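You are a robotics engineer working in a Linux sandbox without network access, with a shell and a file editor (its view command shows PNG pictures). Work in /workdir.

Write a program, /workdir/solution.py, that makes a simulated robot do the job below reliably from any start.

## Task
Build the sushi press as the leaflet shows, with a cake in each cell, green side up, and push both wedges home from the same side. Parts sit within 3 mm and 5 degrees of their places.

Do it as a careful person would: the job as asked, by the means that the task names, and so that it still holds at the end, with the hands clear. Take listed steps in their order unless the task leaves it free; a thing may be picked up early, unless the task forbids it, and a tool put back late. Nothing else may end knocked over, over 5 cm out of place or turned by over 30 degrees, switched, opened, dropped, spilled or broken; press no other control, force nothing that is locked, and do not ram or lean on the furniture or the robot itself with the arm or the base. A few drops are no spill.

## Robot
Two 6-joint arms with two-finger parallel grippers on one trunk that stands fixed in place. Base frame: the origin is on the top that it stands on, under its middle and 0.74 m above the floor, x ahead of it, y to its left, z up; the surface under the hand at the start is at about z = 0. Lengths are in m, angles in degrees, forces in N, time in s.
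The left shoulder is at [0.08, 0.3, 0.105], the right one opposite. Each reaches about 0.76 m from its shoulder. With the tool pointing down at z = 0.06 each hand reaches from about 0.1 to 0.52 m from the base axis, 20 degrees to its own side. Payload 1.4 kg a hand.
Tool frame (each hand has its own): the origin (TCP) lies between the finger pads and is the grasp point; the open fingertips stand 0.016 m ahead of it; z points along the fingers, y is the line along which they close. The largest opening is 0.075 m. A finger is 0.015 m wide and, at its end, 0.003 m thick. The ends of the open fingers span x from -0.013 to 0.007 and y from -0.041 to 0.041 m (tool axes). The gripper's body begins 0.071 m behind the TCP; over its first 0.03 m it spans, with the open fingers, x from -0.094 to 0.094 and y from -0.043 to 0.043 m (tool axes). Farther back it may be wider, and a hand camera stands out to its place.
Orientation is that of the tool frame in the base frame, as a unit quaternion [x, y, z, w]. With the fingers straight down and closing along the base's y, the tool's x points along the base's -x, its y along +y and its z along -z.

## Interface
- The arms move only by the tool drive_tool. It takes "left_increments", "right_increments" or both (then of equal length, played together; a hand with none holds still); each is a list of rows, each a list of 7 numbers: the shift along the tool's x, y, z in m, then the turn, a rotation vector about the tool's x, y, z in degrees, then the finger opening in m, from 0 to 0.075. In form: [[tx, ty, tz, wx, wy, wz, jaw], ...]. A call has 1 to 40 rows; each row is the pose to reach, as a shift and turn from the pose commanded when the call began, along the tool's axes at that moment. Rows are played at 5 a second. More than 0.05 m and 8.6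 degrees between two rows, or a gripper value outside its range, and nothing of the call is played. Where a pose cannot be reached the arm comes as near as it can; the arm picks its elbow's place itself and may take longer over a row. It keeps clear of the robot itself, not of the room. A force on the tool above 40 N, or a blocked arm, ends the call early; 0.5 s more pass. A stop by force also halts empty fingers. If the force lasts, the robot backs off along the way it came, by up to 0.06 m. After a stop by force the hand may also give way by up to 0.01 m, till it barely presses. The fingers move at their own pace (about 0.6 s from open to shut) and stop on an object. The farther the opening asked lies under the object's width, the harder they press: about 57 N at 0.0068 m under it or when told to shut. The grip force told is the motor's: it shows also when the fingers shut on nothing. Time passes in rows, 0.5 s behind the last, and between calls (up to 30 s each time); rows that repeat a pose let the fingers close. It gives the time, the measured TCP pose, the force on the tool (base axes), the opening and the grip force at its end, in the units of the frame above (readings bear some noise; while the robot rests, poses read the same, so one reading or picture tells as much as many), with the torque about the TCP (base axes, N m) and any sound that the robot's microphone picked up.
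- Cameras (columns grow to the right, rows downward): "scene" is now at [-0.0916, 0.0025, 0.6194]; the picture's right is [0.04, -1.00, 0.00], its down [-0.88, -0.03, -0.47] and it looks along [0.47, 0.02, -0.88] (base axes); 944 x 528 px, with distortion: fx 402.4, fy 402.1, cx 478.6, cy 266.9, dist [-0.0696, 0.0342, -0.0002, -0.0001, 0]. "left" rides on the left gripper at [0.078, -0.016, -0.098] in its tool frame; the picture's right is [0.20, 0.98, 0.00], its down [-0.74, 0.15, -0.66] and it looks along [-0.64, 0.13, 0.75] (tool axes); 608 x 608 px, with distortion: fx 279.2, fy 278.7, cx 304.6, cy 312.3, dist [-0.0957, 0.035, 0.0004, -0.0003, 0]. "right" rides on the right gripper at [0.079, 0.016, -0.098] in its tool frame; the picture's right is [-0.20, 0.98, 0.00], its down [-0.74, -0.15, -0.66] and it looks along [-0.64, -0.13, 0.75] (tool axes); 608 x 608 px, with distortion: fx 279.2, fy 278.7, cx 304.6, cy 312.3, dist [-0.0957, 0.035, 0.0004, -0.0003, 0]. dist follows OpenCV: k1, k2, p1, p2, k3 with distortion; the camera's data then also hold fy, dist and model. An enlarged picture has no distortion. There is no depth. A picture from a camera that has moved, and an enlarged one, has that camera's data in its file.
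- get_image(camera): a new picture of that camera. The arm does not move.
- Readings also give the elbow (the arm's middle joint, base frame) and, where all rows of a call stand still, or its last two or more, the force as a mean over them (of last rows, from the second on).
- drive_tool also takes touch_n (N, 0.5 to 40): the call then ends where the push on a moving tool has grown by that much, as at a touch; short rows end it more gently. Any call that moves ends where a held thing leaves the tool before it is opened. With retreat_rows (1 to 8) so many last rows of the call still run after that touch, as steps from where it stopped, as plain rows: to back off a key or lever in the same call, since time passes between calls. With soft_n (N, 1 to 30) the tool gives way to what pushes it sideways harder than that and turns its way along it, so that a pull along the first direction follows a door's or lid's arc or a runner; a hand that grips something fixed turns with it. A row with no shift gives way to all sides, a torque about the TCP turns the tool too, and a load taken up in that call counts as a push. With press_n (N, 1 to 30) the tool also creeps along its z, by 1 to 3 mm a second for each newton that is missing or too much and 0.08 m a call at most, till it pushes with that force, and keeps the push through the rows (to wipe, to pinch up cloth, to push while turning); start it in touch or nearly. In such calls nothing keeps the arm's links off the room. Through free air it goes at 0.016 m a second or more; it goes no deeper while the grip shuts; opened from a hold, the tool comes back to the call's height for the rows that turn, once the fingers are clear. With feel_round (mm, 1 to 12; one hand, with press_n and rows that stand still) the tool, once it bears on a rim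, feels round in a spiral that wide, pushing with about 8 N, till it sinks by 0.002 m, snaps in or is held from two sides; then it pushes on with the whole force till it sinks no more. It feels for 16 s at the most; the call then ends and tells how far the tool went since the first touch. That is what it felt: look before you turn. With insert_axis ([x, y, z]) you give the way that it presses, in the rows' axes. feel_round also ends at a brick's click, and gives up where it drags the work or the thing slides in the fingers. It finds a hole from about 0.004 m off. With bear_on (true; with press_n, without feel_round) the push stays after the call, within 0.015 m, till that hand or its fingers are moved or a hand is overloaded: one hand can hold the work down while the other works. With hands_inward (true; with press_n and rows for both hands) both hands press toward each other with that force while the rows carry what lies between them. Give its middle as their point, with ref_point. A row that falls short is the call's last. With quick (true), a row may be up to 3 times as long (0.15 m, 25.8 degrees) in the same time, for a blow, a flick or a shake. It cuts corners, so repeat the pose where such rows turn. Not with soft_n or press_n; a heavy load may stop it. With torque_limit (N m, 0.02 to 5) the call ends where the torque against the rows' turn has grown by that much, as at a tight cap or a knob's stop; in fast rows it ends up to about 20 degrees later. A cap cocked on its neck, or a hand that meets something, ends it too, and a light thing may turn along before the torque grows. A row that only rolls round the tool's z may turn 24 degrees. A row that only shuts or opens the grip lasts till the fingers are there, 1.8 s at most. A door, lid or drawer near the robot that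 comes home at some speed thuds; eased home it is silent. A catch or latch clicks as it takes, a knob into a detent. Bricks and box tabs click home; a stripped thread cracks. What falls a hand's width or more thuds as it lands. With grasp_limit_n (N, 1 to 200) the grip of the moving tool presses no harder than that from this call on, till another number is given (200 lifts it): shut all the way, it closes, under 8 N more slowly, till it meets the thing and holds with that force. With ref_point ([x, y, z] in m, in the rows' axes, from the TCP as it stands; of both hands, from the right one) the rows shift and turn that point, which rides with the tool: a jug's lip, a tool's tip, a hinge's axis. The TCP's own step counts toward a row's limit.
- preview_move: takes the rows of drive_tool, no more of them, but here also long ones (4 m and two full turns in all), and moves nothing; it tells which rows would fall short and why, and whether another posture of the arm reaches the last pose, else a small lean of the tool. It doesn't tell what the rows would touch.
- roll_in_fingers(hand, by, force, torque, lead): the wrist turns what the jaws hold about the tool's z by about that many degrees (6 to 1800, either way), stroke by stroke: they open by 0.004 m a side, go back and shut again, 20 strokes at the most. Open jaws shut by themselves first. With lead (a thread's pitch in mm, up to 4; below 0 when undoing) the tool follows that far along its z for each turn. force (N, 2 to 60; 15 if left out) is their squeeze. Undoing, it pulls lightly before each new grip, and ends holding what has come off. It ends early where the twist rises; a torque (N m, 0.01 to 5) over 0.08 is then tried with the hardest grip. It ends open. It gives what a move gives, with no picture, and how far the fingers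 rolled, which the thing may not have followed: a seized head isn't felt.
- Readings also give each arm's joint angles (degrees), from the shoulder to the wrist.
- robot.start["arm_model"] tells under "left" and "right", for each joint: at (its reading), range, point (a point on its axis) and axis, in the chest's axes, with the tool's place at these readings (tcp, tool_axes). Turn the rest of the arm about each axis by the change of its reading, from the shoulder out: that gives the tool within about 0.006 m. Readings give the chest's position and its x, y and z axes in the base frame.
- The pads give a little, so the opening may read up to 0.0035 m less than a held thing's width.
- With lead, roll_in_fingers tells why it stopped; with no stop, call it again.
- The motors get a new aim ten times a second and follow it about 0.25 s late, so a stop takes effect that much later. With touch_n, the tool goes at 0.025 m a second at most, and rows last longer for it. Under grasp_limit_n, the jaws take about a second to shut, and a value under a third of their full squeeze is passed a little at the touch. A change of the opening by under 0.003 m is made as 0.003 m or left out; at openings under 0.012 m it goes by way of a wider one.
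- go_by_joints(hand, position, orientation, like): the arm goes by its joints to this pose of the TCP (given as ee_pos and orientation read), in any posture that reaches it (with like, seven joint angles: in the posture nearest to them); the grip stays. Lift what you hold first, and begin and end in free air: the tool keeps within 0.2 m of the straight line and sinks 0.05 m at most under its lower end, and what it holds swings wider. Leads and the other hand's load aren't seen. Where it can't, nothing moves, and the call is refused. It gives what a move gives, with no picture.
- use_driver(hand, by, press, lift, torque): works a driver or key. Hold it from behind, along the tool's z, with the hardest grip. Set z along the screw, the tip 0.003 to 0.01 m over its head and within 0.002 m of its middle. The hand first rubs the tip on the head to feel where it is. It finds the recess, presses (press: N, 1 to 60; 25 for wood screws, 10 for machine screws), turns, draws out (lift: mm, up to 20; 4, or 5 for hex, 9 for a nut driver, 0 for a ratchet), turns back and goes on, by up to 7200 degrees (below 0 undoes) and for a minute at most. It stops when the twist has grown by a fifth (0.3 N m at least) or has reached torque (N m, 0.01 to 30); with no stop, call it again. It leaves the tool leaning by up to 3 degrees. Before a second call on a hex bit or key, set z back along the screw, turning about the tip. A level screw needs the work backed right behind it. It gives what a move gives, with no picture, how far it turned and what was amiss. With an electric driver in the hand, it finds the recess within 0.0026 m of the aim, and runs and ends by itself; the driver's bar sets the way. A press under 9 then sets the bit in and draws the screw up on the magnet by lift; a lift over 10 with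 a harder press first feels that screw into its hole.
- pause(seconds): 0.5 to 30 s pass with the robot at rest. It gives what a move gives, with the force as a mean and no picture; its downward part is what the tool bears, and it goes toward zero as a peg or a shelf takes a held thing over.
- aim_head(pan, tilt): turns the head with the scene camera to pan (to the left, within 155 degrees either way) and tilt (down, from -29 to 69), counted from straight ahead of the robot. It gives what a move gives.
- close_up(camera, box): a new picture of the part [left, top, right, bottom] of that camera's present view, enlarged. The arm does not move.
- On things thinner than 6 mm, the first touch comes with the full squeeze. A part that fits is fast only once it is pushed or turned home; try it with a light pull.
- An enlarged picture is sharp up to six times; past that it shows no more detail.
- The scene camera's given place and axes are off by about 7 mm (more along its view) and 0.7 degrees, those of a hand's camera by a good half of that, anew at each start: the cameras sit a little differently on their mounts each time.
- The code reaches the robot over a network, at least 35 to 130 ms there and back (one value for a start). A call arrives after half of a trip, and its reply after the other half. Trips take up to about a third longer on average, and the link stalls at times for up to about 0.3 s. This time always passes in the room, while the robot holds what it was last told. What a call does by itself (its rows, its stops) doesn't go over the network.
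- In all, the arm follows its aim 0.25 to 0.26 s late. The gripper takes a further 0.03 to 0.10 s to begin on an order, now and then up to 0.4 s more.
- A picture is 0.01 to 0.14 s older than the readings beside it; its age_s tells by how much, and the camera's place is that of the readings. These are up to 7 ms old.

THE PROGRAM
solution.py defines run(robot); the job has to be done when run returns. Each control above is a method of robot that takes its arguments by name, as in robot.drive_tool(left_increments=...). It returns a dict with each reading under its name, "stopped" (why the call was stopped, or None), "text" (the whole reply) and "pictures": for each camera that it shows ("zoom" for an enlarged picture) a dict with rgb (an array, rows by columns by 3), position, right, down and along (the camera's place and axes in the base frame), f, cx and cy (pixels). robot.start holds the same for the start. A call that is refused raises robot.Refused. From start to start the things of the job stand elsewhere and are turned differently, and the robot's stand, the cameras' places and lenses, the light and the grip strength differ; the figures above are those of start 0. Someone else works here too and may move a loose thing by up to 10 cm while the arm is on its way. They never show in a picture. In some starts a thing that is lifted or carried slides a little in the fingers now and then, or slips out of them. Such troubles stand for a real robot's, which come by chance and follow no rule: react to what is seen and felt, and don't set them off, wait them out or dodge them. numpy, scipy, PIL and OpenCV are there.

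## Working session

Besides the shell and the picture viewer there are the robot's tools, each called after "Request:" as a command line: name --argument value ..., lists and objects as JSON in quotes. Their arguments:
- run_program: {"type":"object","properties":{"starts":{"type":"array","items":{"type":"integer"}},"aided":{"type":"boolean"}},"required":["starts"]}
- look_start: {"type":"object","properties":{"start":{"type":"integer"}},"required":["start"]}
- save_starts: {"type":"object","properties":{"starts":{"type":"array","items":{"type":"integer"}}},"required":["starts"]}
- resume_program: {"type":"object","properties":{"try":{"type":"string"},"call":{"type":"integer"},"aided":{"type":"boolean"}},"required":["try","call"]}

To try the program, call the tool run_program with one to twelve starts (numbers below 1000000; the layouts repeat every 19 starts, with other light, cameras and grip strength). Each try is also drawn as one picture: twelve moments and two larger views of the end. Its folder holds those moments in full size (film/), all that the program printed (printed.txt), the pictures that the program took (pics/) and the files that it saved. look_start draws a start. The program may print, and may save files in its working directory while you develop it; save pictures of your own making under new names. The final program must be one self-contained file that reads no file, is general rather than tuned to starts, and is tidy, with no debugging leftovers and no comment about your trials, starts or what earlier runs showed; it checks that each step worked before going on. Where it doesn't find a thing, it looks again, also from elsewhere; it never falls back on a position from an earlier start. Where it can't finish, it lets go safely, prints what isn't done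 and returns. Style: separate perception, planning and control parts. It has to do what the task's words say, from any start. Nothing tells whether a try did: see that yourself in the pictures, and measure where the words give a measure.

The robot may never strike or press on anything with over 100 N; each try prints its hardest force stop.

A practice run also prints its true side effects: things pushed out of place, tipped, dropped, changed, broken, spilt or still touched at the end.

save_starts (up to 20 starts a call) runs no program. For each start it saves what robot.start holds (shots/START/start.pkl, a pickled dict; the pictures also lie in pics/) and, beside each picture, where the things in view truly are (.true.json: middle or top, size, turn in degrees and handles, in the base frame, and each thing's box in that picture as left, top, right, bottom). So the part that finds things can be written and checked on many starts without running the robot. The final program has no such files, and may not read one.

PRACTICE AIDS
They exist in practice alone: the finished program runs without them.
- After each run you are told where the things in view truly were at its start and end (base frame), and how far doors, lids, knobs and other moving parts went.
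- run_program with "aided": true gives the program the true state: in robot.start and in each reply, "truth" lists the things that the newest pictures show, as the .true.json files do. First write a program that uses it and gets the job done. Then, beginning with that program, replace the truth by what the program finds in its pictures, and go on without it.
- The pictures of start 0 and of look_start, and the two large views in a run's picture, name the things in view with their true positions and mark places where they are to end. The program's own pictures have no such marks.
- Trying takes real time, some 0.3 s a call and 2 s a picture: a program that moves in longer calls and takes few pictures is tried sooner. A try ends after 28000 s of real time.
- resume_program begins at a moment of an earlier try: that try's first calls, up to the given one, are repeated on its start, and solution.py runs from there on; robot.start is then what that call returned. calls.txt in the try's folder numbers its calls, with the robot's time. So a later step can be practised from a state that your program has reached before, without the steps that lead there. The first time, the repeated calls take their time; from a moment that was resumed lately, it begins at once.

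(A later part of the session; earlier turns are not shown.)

```bash
cd /workdir && cat src/60_arms.py src/62_eyes.py
```

```text
# ======================================================================================
# Control: the arms
# ======================================================================================
ROW_SHIFT, ROW_TURN, LEG_ROWS = 40 * MM, 8 * DEG, 18
LIGHT_TOUCH, FIRM_TOUCH, SURE_TOUCH = 5.0, 8.0, 12.0
SQUEEZE, GENTLE_SQUEEZE, SOFT_SQUEEZE = 40.0, 15.0, 2.0


class Trouble(Exception):
    """A step did not work."""


class Rig:
    """The robot and its latest readings."""

    def __init__(self, robot):
        self.robot, self.readings = robot, dict(robot.start)

    def call(self, control, **arguments):
        try:
            reply = getattr(self.robot, control)(**arguments)
        except self.robot.Refused as refusal:
            raise Trouble(f'{control} was refused: {refusal}') from None
        self.readings.update(reply)
        return reply


def least_width(kind, width):
    """The least opening that the fingers read while they hold a part that wide."""
    return width - (13 * MM if kind == 'cake' else max(3.5 * MM, 0.12 * width))


def legs(side, path):
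    """Cuts a path of joint angles at its corners into legs of tool poses, each of which sets off and ends gently."""
    qs = [path[0]]
    for a, b in zip(path, path[1:]):
        count = math.ceil(travel(a, b) / (10 * MM) - 1e-6)
        qs += [a + (b - a) * (i + 1) / count for i in range(count)]
    poses, steps = [tool_pose(side, q) for q in qs], np.diff(qs, axis=0)
    rows = np.cumsum([0] + [max(*np.divide(distance(A, B), (ROW_SHIFT, ROW_TURN)), np.abs(step).max() / ROW_TURN)
                            for A, B, step in zip(poses, poses[1:], steps)])
    corners = [i + 1 for i, (u, v) in enumerate(zip(steps, steps[1:])) if unit(u) @ unit(v) < math.cos(25 * DEG)]
    ends = rows[[0] + corners + [-1]]
    for begin, end in zip(ends, ends[1:]):
        cuts = np.linspace(begin, end, math.ceil((end - begin) / LEG_ROWS) + 1)
        for first, last in zip(cuts, cuts[1:]):
            shares = np.linspace(0, 1, math.ceil(1.5 * (last - first)) + 3)[1:]
            stations = first + (last - first) * shares ** 2 * (3 - 2 * shares)
            yield [tool_pose(side, q) for q in np.transpose([np.interp(stations, rows, joint) for joint in np.transpose(qs)])]


class Arm:
    """One arm: where it reads that it is, where it truly is, what it holds, and its moves."""

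    def __init__(self, rig, side):
        self.rig, self.side, self.jaw = rig, side, WIDEST
        self.calibration = Calibration(side, inverse(self._told_tool()) @ told_pose(rig.robot.start['pictures'][side]))
        self.camera, self.calibrated = Node(np.eye(4)), False
        self.held, self.held_width, self.held_at = None, 0.0, None
        self.update(self._told_tool())
        self.command, self.free_moves = self.reading, 0

    def _told_tool(self):
        readings = self.rig.readings
        return pose(readings[f'{self.side}_ee_pos'], Rotation.from_quat(readings[f'{self.side}_orientation']).as_matrix())

    def update(self, reading):
        self.reading, self.q = reading, joint_angles(self.side, reading)
        self.camera.T = self.calibration.tool(self.q) @ self.calibration.mount()

    def tool(self):
        return self.camera.T @ inverse(self.calibration.mount())

    def width(self):
        return self.rig.readings[f'{self.side}_gripper_width']

    def grip(self):
        return Grip(self.held.kind, inverse(self.held.T) @ self.tool(), self.held_width)

    def nodes(self):
        return arm_nodes(self.calibration, self.q, self.width())

    def mover(self, space):
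        load = self.held and (inverse(self.tool()) @ self.held.T, PART_CLOUDS[self.held.kind])
        return Mover(self.calibration, space, max(self.jaw, self.width()), load)

    def drive(self, poses, **options):
        """Plays tool poses as the arm would read them; gives the reason if it was stopped.

        Rows count from the pose last commanded, which is never told: the readings scatter round it, so it is averaged.
        """
        twists = [to_twist(inverse(self.command) @ T) for T in poses]
        rows = [[*map(float, v[:3]), *map(float, v[3:] / DEG), float(self.jaw)] for v in twists]
        stopped = self.rig.call('drive_tool', **{f'{self.side}_increments': rows}, **options)['stopped']
        self.update(self._told_tool())
        if stopped or distance(poses[-1], self.reading)[0] > 6 * MM:
            self.command, self.free_moves = self.reading, 0
        elif np.abs(twists).max() > 1e-4:
            self.free_moves += 1
            self.command = blend(poses[-1], self.reading, max(0.12, 1 / (self.free_moves + 1)))
        if stopped and self.held and 'left the tool' in stopped:
            return self.drive([self.command]) or stopped
        if self.has_lost_hold():
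            raise Trouble(f'the {self.held.kind} has slipped from the fingers')
        return stopped

    def follow(self, path):
        for leg in legs(self.side, path):
            stopped = self.drive(leg)
            if stopped:
                raise Trouble(f'the {self.side} arm was stopped: {stopped}')

    def slide(self, T, **options):
        """Moves the tool straight to a true pose; gives the reason if it was stopped."""
        q = self.calibration.joints(T)
        if joint_margin(q) < -1.5 * DEG:
            raise Trouble(f'a pose is beyond the reach of the {self.side} arm')
        goal = tool_pose(self.side, q)
        length, angle = distance(self.command, goal)
        return self.drive(line(self.command, goal, max(8 * MM, length / 38), max(3 * DEG, angle / 38)) + [goal], **options)

    def feel_to(self, T, force):
        """Slides toward a pose till it is there or something is in the way; gives the distance left.

        The joints' friction can feel like a touch, so after each stop it goes on more firmly.
        """
        left = distance(self.tool(), T)[0]
        for _ in range(8):
            stopped, before = self.slide(T, touch_n=force), left
            left = distance(self.tool(), T)[0]
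            if not stopped or left < 1 * MM or (before - left < 1 * MM and force >= SURE_TOUCH):
                break
            force = min(1.6 * force, 1.4 * SURE_TOUCH)
        return left

    def set_jaw(self, jaw, **options):
        self.jaw = jaw
        for _ in range(5):
            before = self.width()
            self.drive([self.command], **options)
            if abs(self.width() - jaw) < 1 * MM or abs(self.width() - before) < 0.4 * MM:
                break

    def shut_softly(self, width):
        """Grips a cake. The least squeeze that leaves no dent varies, so a feeble grip is taken anew."""
        for attempt in range(5):
            if attempt:
                self.set_jaw(min(width + 6 * MM, WIDEST))
            self.set_jaw(0.0, grasp_limit_n=SOFT_SQUEEZE)
            if self.width() < 0.906 * width:
                return

    def take_hold(self, body, grip):
        """Notes that a body sits in the fingers. Their pads have centred it and turned it square to them."""
        pads, planned = inverse(body.T) @ self.tool() @ PAD, grip.square @ PAD
        closing = planned[:3, 1]
        squared = frame(pads[:3, 3] + closing * (closing @ (planned - pads)[:3, 3]),
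                        pads[:3, 2] - closing * (closing @ pads[:3, 2]), closing)
        body.T = self.tool() @ PAD @ inverse(squared)
        body.ride_on(self.camera)
        self.held, self.held_width, self.held_at = body, grip.width, body.local

    def has_lost_hold(self):
        return self.held is not None and self.width() < least_width(self.held.kind, self.held_width)

    def part_with(self):
        """Notes that the held body no longer rides in the fingers; gives it."""
        body, self.held = self.held, None
        body.ride_on(None)
        body.shape = SHAPES[body.kind]
        return body

    def let_go(self, jaw):
        self.part_with()
        self.set_jaw(jaw)


# ======================================================================================
# Perception: taking pictures and keeping the world up to date
# ======================================================================================
SURE, GOOD, FAIR, POOR = 0.7, 0.52, 0.45, 0.35


def box_round(lens, camera, points, margin):
    """The box of a camera's plain picture that holds the points and a margin (m) round them."""
    points = (np.asarray(points)[:, None] + margin * np.vstack([np.eye(3), -np.eye(3)])).reshape(-1, 3)
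    local = apply(inverse(camera), points)
    flat = np.clip(local[:, :2] / np.maximum(local[:, 2:], 0.02), -1.4, 1.4)
    square = np.minimum((flat ** 2).sum(1, keepdims=True), 2.0)
    pixels = flat * (1 + lens['dist'][0] * square + lens['dist'][1] * square ** 2) * lens['f'] + (lens['cx'], lens['cy'])
    size = np.array(lens['rgb'].shape[1::-1])
    span = size * np.clip((np.ptp(np.clip(pixels, 0, size), axis=0) / size).max(), 0.22, 1)
    middle = (np.clip(pixels, 0, size).min(0) + np.clip(pixels, 0, size).max(0)) / 2
    corner = np.clip(middle - span / 2, 0, size - span)
    return [int(v) for v in np.r_[corner, corner + span]]


def carried_over(covariance, source, target):
    """The covariance of one frame's pose as felt in another frame."""
    A = adjoint(inverse(target) @ source)
    return A @ covariance @ A.T


def lengthwise(body):
    """A covariance for how little the long, plain edges of the bar tell about its place along them."""
    return spread((12 * (body.kind == 'bar'), 0, 0), 0)


def seat_priors(slot, base, fall):
    """The ways in which a part may lie after it was let go that far out of its slot, the right one first."""
    body, home = slot.body, slot.body.T
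    if body.kind == 'wedge':
        tipped = home @ shift(y=-10.75 * MM) @ turn(X, 6 * DEG) @ shift(y=7 * MM)
        return [Prior(body, spread((0.7, slack, 0.25), (tilt, 1, 1.5)), T)
                for T, slack, tilt in ((home, 2.5, 0.4), (tipped, 4, 1.2), (tipped @ shift(y=-10 * MM), 7, 3))]
    twist = min(4.0, 0.15 / body.shape.radius)
    priors = [Prior(body, spread(2 + out / (4 * MM), twist + out / (3 * MM), pose(body.shape.centre)), moved(home, out * base.T[:3, 2]))
              for out in dict.fromkeys((0.0, fall / 2, fall))]
    if body.kind == 'cake':
        tumbles = [turn(axis, angle * DEG) for axis in (X, Y) for angle in (30, -30, 60, -60, 90, -90)] + [OVERTURNED]
        priors += [Prior(body, spread(4, 8, pose(body.shape.centre)), home @ lying('cake', tumble)) for tumble in tumbles]
    return priors + [Prior(body, priors[0].covariance, T) for T in body.look_alikes()]


class Eyes:
    """Takes pictures and fits the world and the arms' calibrations to them."""

    def __init__(self, rig, arms, world):
        self.rig, self.arms, self.world = rig, arms, world
        self.lenses, self.whites = rig.robot.start['pictures'], {}
        self.scene = self.scene_prior = None

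    def _picture(self, name, camera=None, points=None, margin=0.0):
        lens = self.lenses[name]
        box = [0, 0, *lens['rgb'].shape[1::-1]] if points is None else box_round(lens, camera.T, points, margin)
        return self.rig.call('close_up', camera=name, box=box)['pictures']['zoom']

    def _classified(self, name, view, whole):
        """Whole pictures tell the colour of the table in this camera, by which materials are told apart."""
        whites = self.whites.setdefault(name, [])
        white = view.table_colour() if whole and len(whites) < 3 else None
        if white is not None:
            whites.append(white)
        view.classify(np.median(whites, axis=0) if whites else np.full(3, np.median(view.coarse)))
        return view

    def aim_head(self, pan):
        self.rig.call('aim_head', pan=float(pan), tilt=58.0)
        self.scene = None

    def scene_view(self, points=None, margin=0.0):
        picture = self._picture('scene', self.scene, points, margin)
        if self.scene is None:
            self.scene = Node(told_pose(picture))
            self.scene_prior = Prior(self.scene, spread((5, 5, 8), 0.6))
        screens = [node for arm in self.arms.values() for node in arm.nodes()]
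        return self._classified('scene', View(picture, self.scene, screens, 4 * MM), points is None)

    def hand_view(self, arm, points=None, margin=0.0):
        picture = self._picture(arm.side, arm.camera, points, margin)
        arm.update(told_pose(picture) @ inverse(arm.calibration.told_mount))
        screens = arm.nodes()
        for node in screens[len(LINKS):]:
            node.ride_on(arm.camera)
        view = View(picture, arm.camera, screens[:2] + screens[len(LINKS):-1], (1.2 if arm.calibrated else 4) * MM, True)
        return self._classified(arm.side, view, points is None)

    def _learn(self, arm, covariance):
        arm.calibration.learn(arm.q, arm.camera.T, covariance)

    def _expect(self, arm):
        mean, covariance = arm.calibration.expected_camera(arm.q)
        return Prior(arm.camera, covariance, mean)

    # ---------------------------------------------------------------- the scene camera
    def find_base(self):
        """Finds the base in the whole scene picture."""
        view = self.scene_view()
        zone = self.world.zone() if self.world.home is not None else ((0.1, 0.6), (-0.45, 0.45))
        seated = self.world.press()[1:] if self.world.of_kind('base') else []
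        found = search({'base': 1}, [view], [], zone, 0.25 if seated else 0.4)
        if not found:
            return None
        T = max((found[0].T @ flip for flip in symmetries('base')), key=lambda T: T[0, 1])
        if self.world.home is None:
            self.world.bodies.append(found[0])
            self.world.home = T[:3, 3] * (1, 1, 0)
        self.world.base.T = T
        return view

    def check_press(self, views=None):
        """Follows small shifts of the press in the scene camera; False if it is not where it was."""
        base = self.world.base
        views = views or [self.scene_view(base.corners(), 10 * MM)]
        before, pairs = base.T, [(view, body) for view in views for body in self.world.press()]
        share, number, _ = locate(pairs, self.world.bodies, Prior(base, base.level_spread((2, 2, 0.01), (0.01, 0.01, 1))), 2)
        if share < POOR or number < 150 or np.abs(apply(before, base.shape.corners) - base.corners()).max() < 1.5 * MM:
            base.T = before
        return share >= POOR or number < 150

    def survey(self, wide=None):
        """Looks the whole table over with the scene camera: forgets what has moved and searches for what is missing."""
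        world, first = self.world, wide is not None
        (near, far), (right, left) = world.zone() * (1, 0.97) + ((0.06, 0), (0.04, 0))
        x, y = (near + far) / 2 - 0.04, world.home[1]
        views = [self.scene_view([(a, b, 0) for a in xs for b in ys], 10 * MM)
                 for xs in ((near, x), (x, far)) for ys in ((right + 0.08, y), (y, left - 0.08))]
        views.append(wide or self.scene_view())
        if first:
            self._level_scene(views)
        elif not self.check_press(views) and not (self.find_base() and self.check_press(views)):
            raise Trouble('the press is not to be seen')
        for body in world.loose() + ([] if first else world.of_kind(*BOARDS)):
            traces = trace_all([(view, body) for view in views], world.bodies, 5)
            share, number = agreement(traces, 2.5)
            if share < 0.45 or number < 25:
                world.bodies.remove(body)
        for kinds in SEARCH_ROUNDS[1:]:
            self._search(kinds, views, 0.4 if kinds == BOARDS else 0.47)
            if first and kinds == BOARDS:
                self._level_scene(views)
                self._find_leaflet(views)
        if first:
            self._level_scene(views)
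        return views[-1]

    def _search(self, kinds, views, least):
        """Searches for the missing things of some kinds; again after a find, which may have drawn attention from others."""
        world, found = self.world, True
        while found:
            found = search(world.missing(kinds), views, world.bodies, world.zone(), least)
            world.bodies += found

    def _level_scene(self, views):
        """Corrects the scene camera's pose so that the things found lie flat on the table."""
        world, things = self.world, [body for body in self.world.bodies if body.kind != 'leaflet']
        for reach in (6, 4):
            priors = [(world.ground() if body.kind in RESTS else Ground([])).resting_prior(body, 20, 5) for body in things]
            refine([(view, body) for view in views for body in things], world.bodies, priors + [self.scene_prior], reach)
        for body in world.of_kind('base', *BOARDS):
            body.T = Ground([]).resting_prior(body, 1, 1).mean

    def _find_leaflet(self, views):
        """The leaflet stands behind the press; where it isn't made out, the arms keep further off."""
        leaflet = Body('leaflet', pose(self.world.home + (0.164, 0, 0)))
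        prior = Prior(leaflet, spread((18, 18, 1), (0.3, 1, 4)))
        if locate([(view, leaflet) for view in views], self.world.bodies + [leaflet], prior, 5)[0] < GOOD:
            leaflet.T = moved(prior.mean, -0.02 * X)
        self.world.bodies.append(leaflet)

    # ---------------------------------------------------------------- the hands' cameras
    def fit_press(self, arm, views, without=None):
        """Finds where the hand's camera is against the press; False if the press doesn't show as it should."""
        pairs = [(view, body) for view in views for body in self.world.press() if body is not without]
        before, prior = arm.camera.T, self._expect(arm)
        wider = Prior(arm.camera, prior.covariance + carried_over(spread((1.5, 1.5, 0.5), 0.3), self.world.base.T, before), prior.mean)
        share, number, _ = locate(pairs, self.world.bodies, wider, 3 if arm.calibrated else 8)
        if share < (POOR if arm.calibrated else FAIR) or number < 100:
            arm.camera.T = before
            return False
        self._learn(arm, refine(pairs, self.world.bodies, [prior], 4)[1][arm.camera])
        return True

    def fit_pushed_press(self, arm, view):
        """The same for a press that the hand may have shifted or tilted, from which the arm must not learn."""
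        prior, play = self._expect(arm), spread((1.5, 4, 0.5), (1.2, 0.2, 1.2))
        prior = Prior(arm.camera, prior.covariance + carried_over(play, self.world.base.T, arm.camera.T), arm.camera.T)
        return locate([(view, body) for body in self.world.press()], self.world.bodies, prior, 5)[0] > POOR

    def _likeliest(self, views, priors, handicap, enough):
        """Fits a body from each prior, unless the first agrees well enough; gives the best one's agreement and number.

        Rice is full of edges, so a cake is judged by where its green shows as well.
        """
        body, fits = priors[0].node, []
        for prior in priors:
            body.T = prior.mean
            share, number, _ = locate([(view, body) for view in views], self.world.bodies, prior, 4)
            share = share * number / (number + 5) - handicap * bool(fits)
            green = views[0].green_match(self.world.bodies) if body.kind == 'cake' else 0.0
            fits.append((share + green, share, len(fits), body.T))
            if fits[0][1] > enough and body.kind != 'cake':
                break
        _, share, which, body.T = max(fits, key=lambda fit: fit[0])
        return share, which

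    def fit_held(self, arm, views):
        """Finds how the held part sits in the fingers: as it was taken, or slid between the pads. False if it doesn't show."""
        body, taken = arm.held, arm.camera.T @ arm.held_at
        pads = inverse(taken) @ arm.tool() @ PAD
        guesses = [(0, (0.7, 1.2, 0.7), (1, 1, 1)), (0, (6, 1.5, 6), (1.5, 10, 1.5))]
        if body.kind == 'cake':
            body.shape = squashed_cake(int(np.abs(pads[:3, 1]).argmax()), min(1.0, round(arm.width() / arm.held_width, 2)))
            guesses += [(tip, (4, 1.5, 4), (1.5, 10, 1.5)) for tip in (25, -25, 50, -50)]
        priors = [Prior(body, spread(shifts, turns, pads) + lengthwise(body) / 3, taken @ pads @ turn(Y, tip * DEG) @ inverse(pads))
                  for tip, shifts, turns in guesses]
        share, slid = self._likeliest(views, priors, 0.08, SURE - 0.05)
        if share <= POOR:
            body.T = taken
        elif (slid or len(views) > 1) and share > FAIR:
            arm.held_at = body.local
        return share > POOR

    def learn_from_grip(self, arm, grip):
        """The part's faces lie against the pads, which shows where the camera is on the hand."""
        mount = inverse(arm.held.T @ grip.square) @ arm.camera.T
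        arm.calibration.learn_mount(mount, spread((50, 0.5, 50), (1, 30, 1), inverse(mount) @ PAD))
        arm.calibration.pin(arm.q, arm.camera.T)

    def fit_loose(self, arm, body):
        """Finds a loose part near where it should be, from close by; False if it isn't there."""
        world, view = self.world, self.hand_view(arm, body.corners(), 22 * MM)
        camera_prior, fits = self._expect(arm), []
        for T in [body.T] + body.look_alikes():
            body.T = T
            prior = world.ground().resting_prior(body, 2, 2)
            prior = Prior(body, prior.covariance + lengthwise(body), prior.mean)
            play = carried_over(camera_prior.covariance, arm.camera.T, T) + spread(1.5, min(4.0, 0.1 / body.shape.radius))
            share, number, _ = locate([(view, body)], world.bodies, Prior(body, prior.covariance + play), 5)
            fits.append((support(share, number) * (0.95 if fits else 1), share, number, prior, body.T))
        _, share, number, prior, body.T = max(fits, key=lambda fit: fit[0])
        if share < SURE - 0.1 * (body.kind != 'wedge'):
            rival = self._search_near(body, [view], 40 * MM)
            if rival and rival.agreement > share + 0.03:
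                body.T = rival.T
                return True
        if share < GOOD or number < 40:
            return False
        before = arm.camera.T, body.T
        covariances = refine([(view, body)], world.bodies, [camera_prior, prior], 4)[1]
        if camera_prior.cost() + prior.cost() < 25:
            self._learn(arm, covariances[arm.camera])
        else:
            arm.camera.T, body.T = before
        return True

    def _search_near(self, body, views, reach):
        others = [b for b in self.world.bodies if b is not body]
        found = search({body.kind: 1}, views, others, body.middle()[:2, None] + (-reach, reach))
        return found[0] if found else None

    def find_again(self, arm, body):
        """Searches the hand's whole picture for a part that has gone from its place; forgets it if it isn't there."""
        found = self._search_near(body, [self.hand_view(arm)], 0.14)
        if found:
            body.T = found.T
        else:
            self.world.forget(body)

    def fit_seated(self, arm, slot, fall):
        """Finds a part that was let go that far out of its slot; False if it doesn't show near there."""
        body, base = slot.body, self.world.base
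        view = self.hand_view(arm, body.corners(), 30 * MM)
        self.fit_press(arm, [view], without=body)
        home = body.T
        share, _ = self._likeliest([view], seat_priors(slot, base, fall), 0.04, 1.0 if body.kind == 'wedge' else SURE)
        if share <= FAIR:
            body.T = home
        return share > FAIR

    def search_missing(self, arm):
        """Searches the hand's whole picture for whatever is missing; gives the view."""
        view = self.hand_view(arm)
        for kinds in SEARCH_ROUNDS[2:]:
            self._search(kinds, [view], 0.5)
        return view
```

```bash
cd /workdir && cat src/32_search.py src/34_world.py src/40_kinematics.py; cat dev/tail.py; cat dev/fl.sh
```

```text
# ======================================================================================
# Perception: searching pictures for things
# ======================================================================================
MAIN_MATERIAL = {'base': PALE, 'mould board': BOARD, 'cake board': BOARD, 'cake': GREEN, 'bar': ORANGE, 'wedge': DARK}
SEARCH_ROUNDS = (('base',), ('mould board', 'cake board'), ('long wall', 'lid', 'bar', 'cake'),
                 ('end wall', 'divider'), ('wedge',))
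BOARDS = SEARCH_ROUNDS[1]
# Colours are matched to plain shapes, of which no part hides another.
PLAIN_SHAPES = {**SHAPES, 'cake': Shape([block(both(22.3), both(24.6), zs, material)
                                         for zs, material in (((0, 23), RICE), ((23, 29), GREEN))], 2 * MM)}
# Turns about its middle that leave a thing's outline much the same.
LOOK_ALIKES = {**dict.fromkeys(('long wall', 'end wall', 'divider'), [OVERTURNED]),
               'cake': [turn(Z, 90 * DEG)], 'wedge': [ON_END, inverse(ON_END)]}


class Body(Node):
    """A thing on the table, with the poses in which it was set down and the grips (tool poses) that failed on it."""
    rested, failed_grips = (), ()

    def __init__(self, kind, T):
        super().__init__(T, SHAPES[kind])
        self.kind, self.agreement, self.support, self.quality = kind, 0.0, 0.0, 0.0

    def middle(self):
        return apply(self.T, self.shape.centre)

    def corners(self):
        return apply(self.T, self.shape.corners)

    def look_alikes(self):
        middle = pose(self.shape.centre)
        return [self.T @ middle @ flip @ inverse(middle) for flip in LOOK_ALIKES.get(self.kind, ())]

    def level_spread(self, shifts, turns):
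        """A covariance with deviations along and round the world's axes, at the thing's middle."""
        return spread(shifts, turns, inverse(self.T) @ pose(self.middle()))


class Ground:
    """The height of what is known to stand on the table."""

    def __init__(self, bodies):
        self.bodies = list(bodies)

    def height(self, spots):
        spots = np.c_[np.asarray(spots)[:, :2], np.zeros(len(spots))]
        eye, heights = np.r_[spots[:, :2].mean(0), 100.0], np.zeros(len(spots))
        for body in self.bodies:
            heights = np.maximum(heights, eye[2] * (1 - body.shape.entry(body.T, eye, spots)[0]))
        return heights

    def lift(self, body, eye):
        """Draws a body toward the eye till it no longer sinks into the ground; False if there was no need."""
        points, toward = apply(body.T, body.shape.face_points), (eye - body.middle()) / (eye - body.middle())[2]
        for rise in np.arange(14) * MM:
            raised = points + rise * toward
            if (self.height(raised) - raised[:, 2] > 1.5 * MM).mean() < 0.02:
                body.T = moved(body.T, (rise + MM * (rise > 0)) * toward)
                return rise > 0
        return False

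    def resting_prior(self, body, slack, twist):
        """Keeps a body flat on what is under it, unless that is uneven. Slack (mm) and twist (degrees) are level play."""
        middle, up = body.middle(), body.T[:3, np.abs(body.T[2, :3]).argmax()]
        lean = skew(up * np.sign(up[2])) @ Z
        level = pose(middle, rotation(lean)) @ pose(-middle) @ body.T
        corners = apply(level, body.shape.corners)
        bottom = corners[:, 2].min()
        feet = corners[corners[:, 2] < bottom + 3 * MM]
        heights = self.height(np.vstack([middle, feet + 0.08 * (middle - feet)]))
        if np.ptp(heights) < 2 * MM and np.linalg.norm(lean) < 7 * DEG and abs(heights[0] - bottom) < 12 * MM:
            play = 3 if body.kind == 'wedge' else 0.5
            return Prior(body, body.level_spread((slack, slack, 0.6), (play, play, twist)), moved(level, (heights[0] - bottom) * Z))
        play = min(8.0, 0.3 / body.shape.radius)
        return Prior(body, body.level_spread((slack + 1, slack + 1, 4), (play, play, twist)))


class Evidence:
    """How each pixel of a view speaks for or against a material; what is explained already says nothing."""

    def __init__(self, view, explained):
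        self.view = view
        self.free = ~view.covered(explained, 2 * MM)
        self.free[[0, -1]], self.free[:, [0, -1]] = False, False
        self.within, self.beside = (np.vstack(np.moveaxis(layers, -1, 0) * self.free)
                                    for layers in ((view.chances + view.likeness) / 2 - 0.5, 0.5 - view.chances))

    def score(self, shape, turns, spots, margin, detail):
        """For poses given as rotations and positions: how well the colours fit inside the outline and just beyond it."""
        view, camera, height = self.view, self.view.camera.T, len(self.free)
        turns, spots = camera[:3, :3].T @ turns, apply(inverse(camera), spots)
        eyes = np.float32(-(spots[:, None] @ turns)[:, 0])
        lens = np.array([[view.focal[0], 0, view.middle[0]], [0, view.focal[1], view.middle[1]], [0, 0, 2]])
        turns, spots = np.float32(lens @ turns), np.float32(spots @ lens.T)

        def facing(points, normals):
            return eyes @ np.float32(normals.T) - np.float32((points * normals).sum(1))

        def mean(layers, points, materials, weights):
            u, v, w = (spots[:, k, None] + turns[..., k, :] @ np.float32(points.T) for k in range(3))
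            values = cv2.remap(layers, u / w, np.clip(v / w, 0, height - 1) + np.float32(materials * height), cv2.INTER_NEAREST)
            return np.einsum('ij,ij->i', values, weights) / (weights.sum(1) + 1e-9)
        points, normals = shape.face_points[:detail], shape.face_normals[:detail]
        inside = mean(self.within, points, shape.face_materials[:detail], np.maximum(facing(points, normals), 0))
        rim = np.nonzero(shape.convex)[0]
        rim = rim[::max(1, round(0.8 * len(rim) / detail))]
        points, normals = shape.points[rim], shape.normals[rim]
        outline = np.float32(facing(points, normals[:, 0]) * facing(points, normals[:, 1]) < 0)
        outward = normals.sum(1) / np.linalg.norm(normals.sum(1), axis=1, keepdims=True)
        return inside + mean(self.beside, points + margin * outward, shape.flank_materials[rim, 0], outline)

    def seeds(self, kind, height, ground, zone, spacing, sharper):
        """Spots of the zone where a thing's middle, at that height, would show near pixels of its colour."""
        view = self.view
        coloured = (view.chances[..., MAIN_MATERIAL.get(kind, PALE)] > 0.5) & self.free
        coloured = cv2.morphologyEx(coloured.astype(np.uint8), cv2.MORPH_OPEN, np.ones((2, 2), np.uint8))
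        grid = np.stack(np.meshgrid(*[np.arange(low, high, spacing) for low, high in zone], [0.0]), -1).reshape(-1, 3)
        grid = grid[view.inside(view.project(grid + height * Z), -60)]
        for other in sharper:
            grid = grid[~other.inside(other.project(grid + height * Z), 50)]
        if not len(grid) or not coloured.any():
            return grid[:0]
        grid[:, 2] = ground.height(grid)
        away = cv2.distanceTransform(1 - coloured, cv2.DIST_L2, 3)[..., None] * 2
        pixels, depth = view.project(grid + height * Z), np.linalg.norm(grid - view.camera.T[:3, 3], axis=1)
        reach = {'base': 12, 'cake': 8, 'mould board': 30, 'cake board': 30}.get(kind, 3) * MM
        return grid[view.inside(pixels) & (view.look_up(away, pixels, 0) * depth / view.focal[0] < reach)][:30000]

    def sightings(self, kind, ground, zone, most, sharper):
        """The poses that the colours suggest where no sharper view shows, each with its score."""
        shape, rng, found = PLAIN_SHAPES[kind], np.random.default_rng(0), []
        spacing = 15 * MM if kind in BOARDS else 10 * MM if kind == 'base' else 5.5 * MM
        margin, step = 0.6 * spacing, min(15 * DEG, 2 * spacing / shape.radius)
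        for rest, turns in RESTS.get(kind, [(UPRIGHT, 0)]):
            T = lying(kind, rest)
            coloured = apply(T, shape.face_points[shape.face_materials == MAIN_MATERIAL.get(kind, PALE)])
            seeds = self.seeds(kind, np.median(coloured[:, 2]), ground, zone, spacing, sharper)
            if not len(seeds):
                continue
            yaws = np.arange(0, math.pi if kind != 'wedge' and abs(rest[2, 2]) > 0.9 else 2 * math.pi, step)
            scores = np.array([self.score(shape, P[:3, :3], seeds + P[:3, 3], margin, 64)
                               for P in (turn(Z, yaw) @ T for yaw in yaws)])
            for _ in range(most):
                i, j = np.unravel_index(scores.argmax(), scores.shape)
                if scores[i, j] < 0.2:
                    break
                spot, yaw = seeds[j], yaws[i]
                for width, slip in ((0.6, 0), (0.15, 0.3), (0.25, 0)):
                    spots = spot + rng.normal(size=(120, 3)) * width * spacing * np.array([1, 1, 0])
                    spots += np.outer(rng.normal(size=120) * slip * shape.radius, (math.cos(yaw), math.sin(yaw), 0))
                    angles = yaw + rng.normal(size=120) * width * step
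                    spins = Rotation.from_rotvec(np.outer(angles, Z)).as_matrix()
                    tried = self.score(shape, spins @ T[:3, :3], spots + spins @ T[:3, 3], 0.6 * margin, 150)
                    spot, yaw = spots[tried.argmax()], angles[tried.argmax()]
                found.append((float(tried.max()) - 0.03 * (turns > 0), kind, lying(kind, rest, spot, yaw)))
                alike = np.abs(np.angle(np.exp(2j * math.pi * (yaws - yaws[i]) / (yaws[-1] + step)))) < 50 * DEG
                alike |= kind == 'cake'
                scores[np.ix_(alike, np.linalg.norm(seeds - seeds[j], axis=1) < 0.45 * shape.radius)] = -1
        return found


def overlap(a, b):
    """Whether two bodies claim the same space."""
    def inside(one, other):
        points = apply(inverse(other.T) @ one.T, one.shape.face_points)
        return ((points > other.shape.low - 2 * MM) & (points < other.shape.high + 2 * MM)).all(1).mean()
    return max(inside(a, b), inside(b, a)) > 0.25


def rate(body, views, known, ground, score):
    """Fits a sighted body to the pictures' edges, on what is under it, and notes how good a find it is."""
    for _ in range(2):
        prior = ground.resting_prior(body, 2 + 0.02 * body.shape.radius / MM, min(6.0, 0.25 / body.shape.radius))
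        body.agreement, number, _ = locate([(view, body) for view in views], known + [body], prior, 2)
        if body.agreement < 0.3 or not ground.lift(body, views[0].camera.T[:3, 3]):
            break
    body.quality = (0.75 * body.agreement + 0.25 * score) * number / (number + 8)
    body.support = support(body.agreement, number)
    return body


def search(wanted, views, known, zone, least=0.5):
    """Looks for things, given as {kind: how many}, that the known bodies don't explain. Gives the new bodies.

    The last view is the widest; large things are sighted in that one alone, small ones in the first that shows them.
    """
    ground, sightings = Ground(b for b in known if b.kind in ('base',) + BOARDS or b.carrier in known), []
    for number, view in enumerate(views if wanted else ()):
        evidence = Evidence(view, [b for b in known if b.kind not in BOARDS or wanted.keys() & BOARDS])
        for kind, count in wanted.items():
            large = SHAPES[kind].radius > 75 * MM
            if not large or view is views[-1]:
                sightings += evidence.sightings(kind, ground, zone, count + 3, [] if large else views[:number])
    tried, fitted = [], []

    def worth_trying(score, body):
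        rivals = [(s, other) for s, other in tried if overlap(body, other)]
        twin = any(other.kind == body.kind and np.less(distance(body.T, other.T @ flip), (10 * MM, 20 * DEG)).all()
                   for _, other in rivals for flip in symmetries(body.kind))
        if rivals:
            return not twin and len(rivals) < 6 and score > rivals[0][0] - 0.2
        return sum(b.kind == body.kind and b.quality > least + 0.12 for b in best_of(fitted, wanted)) < wanted[body.kind]
    waiting = [(score, Body(kind, T)) for score, kind, T in sorted(sightings, key=lambda s: -s[0]) if score > 0.3]
    for score, body in waiting * 2:
        if body.agreement or not worth_trying(score, body):
            continue
        tried.append((score, Body(body.kind, body.T)))
        rate(body, views, known, ground, score)
        if body.kind == 'cake' and score > 0.55 or body.agreement > 0.35:
            twins = [rate(Body(body.kind, T), views, known, ground, score) for T in body.look_alikes()]
            body = max([body] + twins, key=lambda b: b.support)
        if body.quality > least:
            fitted.append(body)
    return best_of(fitted, wanted)


def best_of(bodies, wanted):
    chosen = []
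    for body in sorted(bodies, key=lambda b: -b.quality):
        if sum(b.kind == body.kind for b in chosen) < wanted[body.kind] and not any(overlap(body, b) for b in chosen):
            chosen.append(body)
    return chosen


def symmetries(kind):
    return [np.eye(4)] if kind == 'wedge' else [np.eye(4), turn(Z, math.pi)]



# ======================================================================================
# Perception: what is known of the table
# ======================================================================================
PLAY = {'cake': ((5, 5.5, 4), 9), 'lid': ((2.5, 2.5, 3), 4), 'bar': ((3, 3, 3), 4), 'wedge': ((1.5, 0.8, 1.5), 3.8)}
# The wedges go 1.75 mm deeper than the leaflet draws them, so that their heavy heads cannot tip them over the bar's edge.
WEDGE_Y = -6 + 1.75


class Slot:
    """A part's place in the base's frame, as the leaflet shows it.

    Counted in mm from there along `way`, the part is well outside at `clear` and meets its neighbours at `entry`.
    Where the fingers have no room, it may be let go short of its place by one of `drops`.
    """

    def __init__(self, name, kind, position, across, clear, entry, drops=(0,), way=Z):
        self.name, self.kind, self.way, self.body, self.visit = name, kind, way, None, None
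        self.local = pose(np.array(position) * MM) @ turn(Z, 90 * DEG * across)
        self.clear, self.entry, self.drops = clear * MM, entry * MM, np.array(drops) * MM

    def poses(self, base, out=0.0):
        """The equivalent poses of the part, that far out of its place."""
        return [base.T @ moved(self.local, out * self.way) @ flip for flip in symmetries(self.kind)]

    def pose_for(self, base, body):
        return min(self.poses(base), key=lambda T: distance(T, body.T)[1])

    def offset(self, base, body):
        """How the body lies against its place: the shift of its middle in the base's frame, and its turn."""
        T = self.pose_for(base, body)
        return (body.middle() - apply(T, body.shape.centre)) @ base.T[:3, :3], distance(T, body.T)[1]

    def holds(self, base, body, plays=PLAY):
        """Whether the body shows in its place, within the play that the press leaves it."""
        offset, angle = self.offset(base, body)
        shifts, degrees = plays.get(self.kind, ((2, 2, 2), 4))
< truncated lines 266-380 >
...[..., 0, :3]
    swing = np.arcsin(np.clip(aside[..., 0], -1, 1))
    pitch = np.arctan2(-W[..., 2, 0], ahead[..., 0])
    roll = np.arctan2(-aside[..., 2], aside[..., 1])
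    r = np.hypot(px, py) - SHOULDER - WRIST * np.cos(pitch)
    h = pz + WRIST * np.sin(pitch)
    fore, reach = math.hypot(*FOREARM), np.hypot(r, h)
    cosine = (UPPER_ARM ** 2 + reach ** 2 - fore ** 2) / (2 * UPPER_ARM * np.maximum(reach, 1e-6))
    lean = np.arctan2(r, h) - np.arccos(np.where(np.abs(cosine) < 1, cosine, np.nan))
    dip = np.arctan2(UPPER_ARM * np.cos(lean) - h, r - UPPER_ARM * np.sin(lean)) + math.atan2(FOREARM[1], FOREARM[0])
    return np.stack([yaw, lean, dip - lean, pitch - dip, swing, roll], -1)


def joint_margin(q):
    return np.nan_to_num(np.minimum(q - JOINT_LOW, JOINT_HIGH - q).min(-1), nan=-1.0)


class Calibration:
    """Where an arm truly is for given joint readings, learnt from what its camera sees (a Kalman filter).

    The state holds the joints' zero errors, the foot's pose error, the camera's mounting error and the joints' sag.
    """
    DEVIATIONS = np.r_[[1.6 * DEG] * 6, [7 * MM] * 3, [0.8 * DEG] * 3, [3 * MM] * 3, [0.35 * DEG] * 3, [0.12 * DEG] * 3]
    MASSES = ((1, (0, 0, 0.13), 1.0), (2, (0.125, 0, 0.05), 0.9), (3, (0.06, 0, 0.02), 0.75), (5, (0.09, 0, -0.015), 0.75))
    MOUNT = slice(12, 18)

    def __init__(self, side, mount):
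        self.side, self.told_mount = side, mount
        self.state, self.covariance = np.zeros(21), np.diag(self.DEVIATIONS ** 2)
        self.rest, self.rest_at = np.zeros(6), np.zeros(6)

    def _foot(self, state):
        return pose(ARM_FOOT[self.side]) @ from_twist(state[6:12]) @ pose(-ARM_FOOT[self.side])

    def _loads(self, q):
        links = link_poses(self.side, q)
        outward = links[0][:3, 0]
        return np.array([sum(9.81 * mass * (apply(links[k], centre) - links[j][:3, 3]) @ outward
                             for k, centre, mass in self.MASSES if k >= j) for j in (1, 2, 3)]) - (5, 5, 0)

    def _model(self, q, state, loads):
        return self._foot(state) @ tool_pose(self.side, q + state[:6] + np.r_[0, state[18:] * loads, 0, 0])

    def mount(self):
        return self.told_mount @ from_twist(self.state[self.MOUNT])

    def tool(self, q):
        """The true tool pose. What the model left unexplained at the last picture counts near that posture."""
        near = math.exp(-(np.linalg.norm(q - self.rest_at) / (25 * DEG)) ** 2)
        return self._model(q, self.state, self._loads(q)) @ from_twist(near * self.rest)

    def links(self, q):
        foot = self._foot(self.state)
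        return [foot @ T for T in link_poses(self.side, q + self.state[:6])]

    def rough_joints(self, T):
        return joint_angles(self.side, inverse(self._foot(self.state)) @ T) - self.state[:6]

    def joints(self, T):
        q = goal = self.rough_joints(T)
        for _ in range(2):
            if np.isfinite(q).all():
                q = q + np.nan_to_num(goal - self.rough_joints(self.tool(q)))
        return q

    def _camera(self, q):
        """The camera's pose by the model, its derivative by the state, and its covariance."""
        loads = self._loads(q)

        def at(state):
            return self._model(q, state, loads) @ self.told_mount @ from_twist(state[self.MOUNT])
        C = at(self.state)
        H = np.column_stack([to_twist(inverse(C) @ at(self.state + 1e-5 * e)) / 1e-5 for e in np.eye(21)])
        return C, H, H @ self.covariance @ H.T + spread(0.8, 0.2)

    def expected_camera(self, q):
        C, _, S = self._camera(q)
        return C, S

    def learn(self, q, camera, covariance):
        """Takes in the camera's pose and covariance as fitted with the expected camera for a prior."""
        C, H, S = self._camera(q)
        gain = self.covariance @ H.T @ np.linalg.inv(S)
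        self.state = self.state + gain @ to_twist(inverse(C) @ camera)
        self.covariance = self.covariance - gain @ (S - covariance) @ gain.T + np.diag((0.02 * self.DEVIATIONS) ** 2)
        self.pin(q, camera)

    def pin(self, q, camera):
        self.rest_at = q
        self.rest = to_twist(inverse(self._model(q, self.state, self._loads(q))) @ camera @ inverse(self.mount()))

    def learn_mount(self, mount, covariance):
        H = np.eye(21)[self.MOUNT]
        gain = self.covariance @ H.T @ np.linalg.inv(H @ self.covariance @ H.T + covariance)
        self.state = self.state + gain @ to_twist(inverse(self.mount()) @ mount)
        self.covariance = self.covariance - gain @ H @ self.covariance


# ---------------- dev harness ----------------
import pickle,time,traceback,sys,os
np.set_printoptions(precision=1,suppress=True,linewidth=200)
_log=open('dev.txt','w'); _t0=time.time(); _n=[0]; _job=[None]; _truth=[[]]; _pic=[0]
_NAMES={'sushi press base':'base','long mould wall':'long wall','thick end wall':'end wall','thin divider':'divider','knotweed sushi cake':'cake','pressing lid':'lid','cross bar':'bar','wedge':'wedge','sushi mould board':'mould board','sushi cake board':'cake board'}
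def L(*a):
    print('%4.0f %4.0f #%d'%(time.time()-_t0,_job[0].rig.readings.get('time_s',0) if _job[0] else 0,_n[0]),*a,file=_log,flush=True)
def _tw(T): return to_twist(T)/np.r_[[MM]*3,[DEG]*3]
class _Robot:
    def __init__(s,r):
        s.r=r; s.start=r.start; s.Refused=r.Refused; s.f=None if os.environ.get('REPLAY') else open('calls.pkl','wb'); s.save('start',{},r.start); _truth[0]=r.start.get('truth',[])
    def save(s,name,kw,rep):
        if s.f is None: return
        rep=dict(rep); rep['pictures']={k:dict(p,rgb=cv2.imencode('.png',np.ascontiguousarray(p['rgb']),[cv2.IMWRITE_PNG_COMPRESSION,1])[1]) for k,p in (rep.get('pictures') or {}).items()}
        pickle.dump((name,kw,rep),s.f); s.f.flush()
    def __getattr__(s,name):
        def f(**kw):
            rep=getattr(s.r,name)(**kw); _n[0]+=1; s.save(name,kw,rep)
            if rep.get('truth'): _truth[0]=rep['truth']
            if name=='drive_tool':
                side='left' if 'left_increments' in kw else 'right'
                snd=[l for l in rep.get('text','').split('\n') if 'sound' in l.lower() or 'heard' in l.lower()]
                if rep['stopped'] or snd or 'touch_n' in kw or 'short' in rep.get('text',''): L('      drive',side,len(kw[side+'_increments']),np.array(kw[side+'_increments'][-1][:3])/MM,{k:v for k,v in kw.items() if 'incr' not in k},'F',np.array(rep[side+'_contact_force']),'w %.1f'%(rep[side+'_gripper_width']/MM),(rep['stopped'] or '')[:70],snd or '','SHORT' if 'short' in rep.get('text','') else '')
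            return rep
        return f
def _err(b):
    ts=[t for t in _truth[0] if _NAMES.get(t['name'])==b.kind]
    if not ts: return ''
    t=min(ts,key=lambda t:np.linalg.norm(b.middle()-t['centre']))
    return 'err %s yaw %.0f/%.0f tilt %.0f/%.0f'%((b.middle()-t['centre'])/MM,math.atan2(b.T[1,0],b.T[0,0])/DEG,t['yaw'],math.acos(min(1,b.T[2,2]))/DEG,t['tilt'])
def _true_off(slot,w):
    ts=[t for t in _truth[0] if _NAMES.get(t['name'])==slot.kind]; bs=[t for t in _truth[0] if t['name']=='sushi press base']
    if not ts or not bs: return ''
    c=np.array(bs[0]['centre'])*(1,1,0); B=max((pose(c)@turn(Z,bs[0]['yaw']*DEG+k) for k in (0,math.pi)),key=lambda T:T[0,1])
    o=min((apply(inverse(B),t['centre'])-apply(slot.local,SHAPES[slot.kind].centre) for t in ts),key=np.linalg.norm)
    return 'TRUE %s'%(o/MM)
def _draw(views,bodies,tag):
    for view in views:
        im=np.ascontiguousarray((255*(view.rgb[...,::-1]/255)**.75).astype(np.uint8))
        for b in bodies:
            if not view.shows(b): continue
            t=Trace(view,b,_job[0].world.bodies,most=500)
            for u in view.project(apply(b.T,t.points)): cv2.circle(im,tuple(np.round(u*16).astype(int)),12,(255,0,0) if b.carrier is not view.camera else (0,0,255),-1,cv2.LINE_AA,4)
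        cv2.putText(im,'%d %s'%(_n[0],tag),(4,16),0,.55,(0,255,255),2)
        os.makedirs('ov',exist_ok=True); _pic[0]+=1; cv2.imwrite('ov/%03d_%03d_%s.jpg'%(_n[0],_pic[0],tag),im)
def _wrap(cls,name,after=None,before=None):
    f=getattr(cls,name)
    def g(s,*a,**k):
        c=before(s,*a,**k) if before else None
        r=f(s,*a,**k)
        if after: after(s,r,c,*a,**k)
        return r
    setattr(cls,name,g)
_last=[None]; _views=[]
_locate=locate
def locate(*a,**k):
    r=_locate(*a,**k); _last[0]='%.2f/%d'%r[:2]; return r
_wrap(Eyes,'hand_view',lambda s,r,c,*a,**k:_views.append(r) or _views.__delitem__(slice(0,-5)))
_wrap(Eyes,'scene_view',lambda s,r,c,*a,**k:_views.append(r) or _views.__delitem__(slice(0,-5)))
def _a(s,r,c,arm,views,without=None):
    L('    press',arm.side,r,_last[0],'cam moved',_tw(inverse(c)@arm.camera.T),'mount',arm.calibration.state[12:15]/MM,'sd',np.sqrt(np.diag(arm.calibration.covariance)[12:15])/MM)
    if without is None: _draw(views,s.world.bodies,'press')
_wrap(Eyes,'fit_press',_a,lambda s,arm,*a,**k:arm.camera.T)
def _a(s,r,c,arm,views):
    P=inverse(arm.tool()@PAD); L('    held',r,_last[0],'moved',_tw(P@arm.held.T@inverse(P@c)),'w %.1f'%(arm.width()/MM),_err(arm.held))
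    _draw(views if sys._getframe(2).f_code.co_name!='look_at_held' or not r else views[1:],[arm.held],'held')
_wrap(Eyes,'fit_held',_a,lambda s,arm,view:arm.held.T)
def _a(s,r,c,arm,body):
    L('    loose',body.kind,r,_last[0],'moved',_tw(inverse(c[0])@body.T),'cam',_tw(inverse(c[1])@arm.camera.T),_err(body)); _draw(_views[-1:],s.world.bodies,'loose')
_wrap(Eyes,'fit_loose',_a,lambda s,arm,body:(body.T,arm.camera.T))
def _a(s,r,c,arm,slot,fall):
    o,a=slot.offset(s.world.base,slot.body); L('    seated',r,_last[0],o/MM,_true_off(slot,s.world),'%.1f deg'%(a/DEG),_err(slot.body)); _draw(_views[-1:],s.world.bodies,'seated')
_wrap(Eyes,'fit_seated',_a)
_wrap(Eyes,'fit_pushed_press',lambda s,r,c,arm,view:(L('    pushed',r,_last[0],'wedge by',(arm.held.middle()-c)/MM),_draw([view],s.world.bodies,'pushed')),lambda s,arm,view:arm.held.middle())
_wrap(Eyes,'check_press',lambda s,r,c,*a:L('    check',r,_last[0],_tw(inverse(c)@s.world.base.T)),lambda s,*a:s.world.base.T)
def _a(s,r,c,*a):
    L('  survey: missing',s.world.missing(COUNTS),'cam',_tw(inverse(s.scene_prior.mean)@s.scene.T))
    for b in s.world.bodies: L('      %-11s q%.2f'%(b.kind,b.quality),b.middle()/MM,'tilt %.0f'%(math.acos(min(1,b.T[2,2]))/DEG),_err(b))
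    _draw(_views[-5:],s.world.bodies,'survey')
_wrap(Eyes,'survey',_a)
_wrap(Eyes,'search_missing',lambda s,r,c,arm:(L('    sweep missing',s.world.missing(RESTS)),_draw([r],s.world.bodies,'sweep')))
_wrap(Eyes,'find_again',lambda s,r,c,arm,b:(L('    find again',b in s.world.bodies,b.middle()/MM,_err(b)),_draw(_views[-1:],s.world.bodies,'again')))
def _v(v): return v and '%s w%.0f tilt %.0f %s jaw %.0f g%.1f c%.1f drop %s at %s'%(v.side,v.grip.width/MM,math.acos(min(1,-v.T[2,2]))/DEG,'cam-low' if v.T[2,0]<-.1 else 'cam-high' if v.T[2,0]>.1 else '',v.jaw/MM,getattr(v.grip,'cost',0),v.cost,v.drop,v.T[:3,3]/MM)
_choose=choose_part
def choose_part(w,c,slot):
    r=_choose(w,c,slot); L('PICK',slot.name,r and _v(r[1]),r and (r[1].grip.askew/DEG if r[1].grip.askew.any() else '')); return r
_wrap(Router,'next_visit',lambda s,r,c,*a:L('PUT',_v(r)))
_wrap(Arm,'feel_to',lambda s,r,c,T,f:L('    feel_to left %.1f'%(r/MM),(s.tool()[:3,3]-T[:3,3])/MM,'%.1f deg'%(distance(s.tool(),T)[1]/DEG)))
_wrap(Arm,'set_jaw',lambda s,r,c,jaw,**k:k and L('    shut',k,'w %.1f'%(s.width()/MM),'N',s.rig.readings[s.side+'_gripper_force']))
_wrap(Job,'__init__',lambda s,r,c,*a:_job.__setitem__(0,s))
import io
class _P(pickle.Pickler):
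    def persistent_id(s,o):
        if isinstance(o,Shape): return next((k for k,v in SHAPES.items() if v is o),'cake')
        if isinstance(o,_Robot): return '@robot'
        if isinstance(o,type) and globals().get(o.__name__) is o: return '@'+o.__name__
        if isinstance(o,np.ndarray) and o.dtype==np.uint8 and o.ndim==3: return ('rgb',o.shape)
def _unsnap(data,robot):
    class U(pickle.Unpickler):
        def persistent_load(s,k):
            return np.broadcast_to(np.uint8(0),k[1]) if isinstance(k,tuple) else robot if k=='@robot' else globals()[k[1:]] if k[0]=='@' else SHAPES[k]
    return U(io.BytesIO(data)).load()
def _snap(tag,*extra):
    b=io.BytesIO(); _P(b).dump((_job[0],extra,_truth[0]))
    with open('snaps.pkl','ab') as f: pickle.dump((_n[0],tag,b.getvalue()),f)
def _snaps(d):
    f=open(d+'/snaps.pkl','rb'); out=[]
    while True:
        try: out.append(pickle.load(f))
        except EOFError: return out
_SNAP=[True]
for _name in ('fit_loose','find_again','fit_seated','fit_held','fit_press'):
    _wrap(Eyes,_name,None,lambda s,arm,*a,_name=_name,**k:_SNAP[0] and _snap(_name,arm,*[x for x in a if not isinstance(x,(View,list))]))
for _name in ('pick','put'):
    _wrap(Job,_name,None,lambda s,*a,_name=_name:_SNAP[0] and _snap(_name,*a))
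_print=print
def print(*a,**k):
    _print(*a,**k)
    if not k: L('!!',*a)
_run=run; _Job=Job
def run(robot):
    global Job
    robot=_Robot(robot)
    if robot.start['time_s']>0:
        d,n=open('/workdir/dev/resume.txt').read().split(); _n[0]=int(n)
        job,extra,_=_unsnap([x for x in _snaps(d) if x[0]==int(n)][-1][2],robot); _job[0]=job
        Job.__new__=lambda c,*a:job; Job.__init__=lambda s,r:None; Job.prepare=lambda s:None
        if os.path.exists('/workdir/dev/patch.py'): 
            g=dict(globals(),job=job,extra=extra); exec(open('/workdir/dev/patch.py').read(),g)
            if g.get('STOP'): return
    try: _run(robot)
    except Exception: print(traceback.format_exc()[-1500:])
    L('end')
    try: _judge(robot)
    except Exception: print(traceback.format_exc()[-600:])
def _judge(robot):
    if not _truth[0]: return
    robot.get_image(camera='scene'); w=_job[0].world; bad=[]; out=[]
    bs=[t for t in _truth[0] if t['name']=='sushi press base'][0]
    B=max((pose(np.array(bs['centre'])*(1,1,0))@turn(Z,bs['yaw']*DEG+k) for k in (0,math.pi)),key=lambda T:T[0,1])
    for slot in w.slots:
        ts=[t for t in _truth[0] if _NAMES.get(t['name'])==slot.kind]
        if not ts: bad.append(slot.name+' unseen'); continue
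        o,t=min((((apply(inverse(B),t['centre'])-apply(slot.local,SHAPES[slot.kind].centre))/MM,t) for t in ts),key=lambda x:np.linalg.norm(x[0]))
        if np.linalg.norm(o)>(5 if slot.kind=='cake' else 2.6) or t['tilt']>4: bad.append('%s %s t%d'%(slot.name,o.round(),t['tilt']))
        if slot.kind=='wedge': out.append(round(o[1],1))
    print('JUDGE','FAIL '+'; '.join(bad)[:300] if bad else 'OK','wedges',*out)
#!/bin/bash
# full log between calls, without survey listings: fl.sh RUN from to
awk -v a=$2 -v b=$3 '{match($0,/#[0-9]+/); n=substr($0,RSTART+1,RLENGTH-1)+0; if(n>=a&&n<=b) print substr($0,RSTART)}' /workdir/runs/$1/dev.txt | grep -v " q0\.[0-9][0-9] " | grep -E "${4:-.}" | sed -e 's/stopped in row \([0-9]*\).*force on the tool.*/STOP\1/; s/{.touch_n.: \([0-9.]*\)}/T\1/; s/ mount \[.*//; s/{.grasp_limit_n.: \([0-9.]*\)}/\1/; s/drop None //' | tr -s ' ' | sed 's/\[ /[/g' | cut -c1-${W:-150}
```

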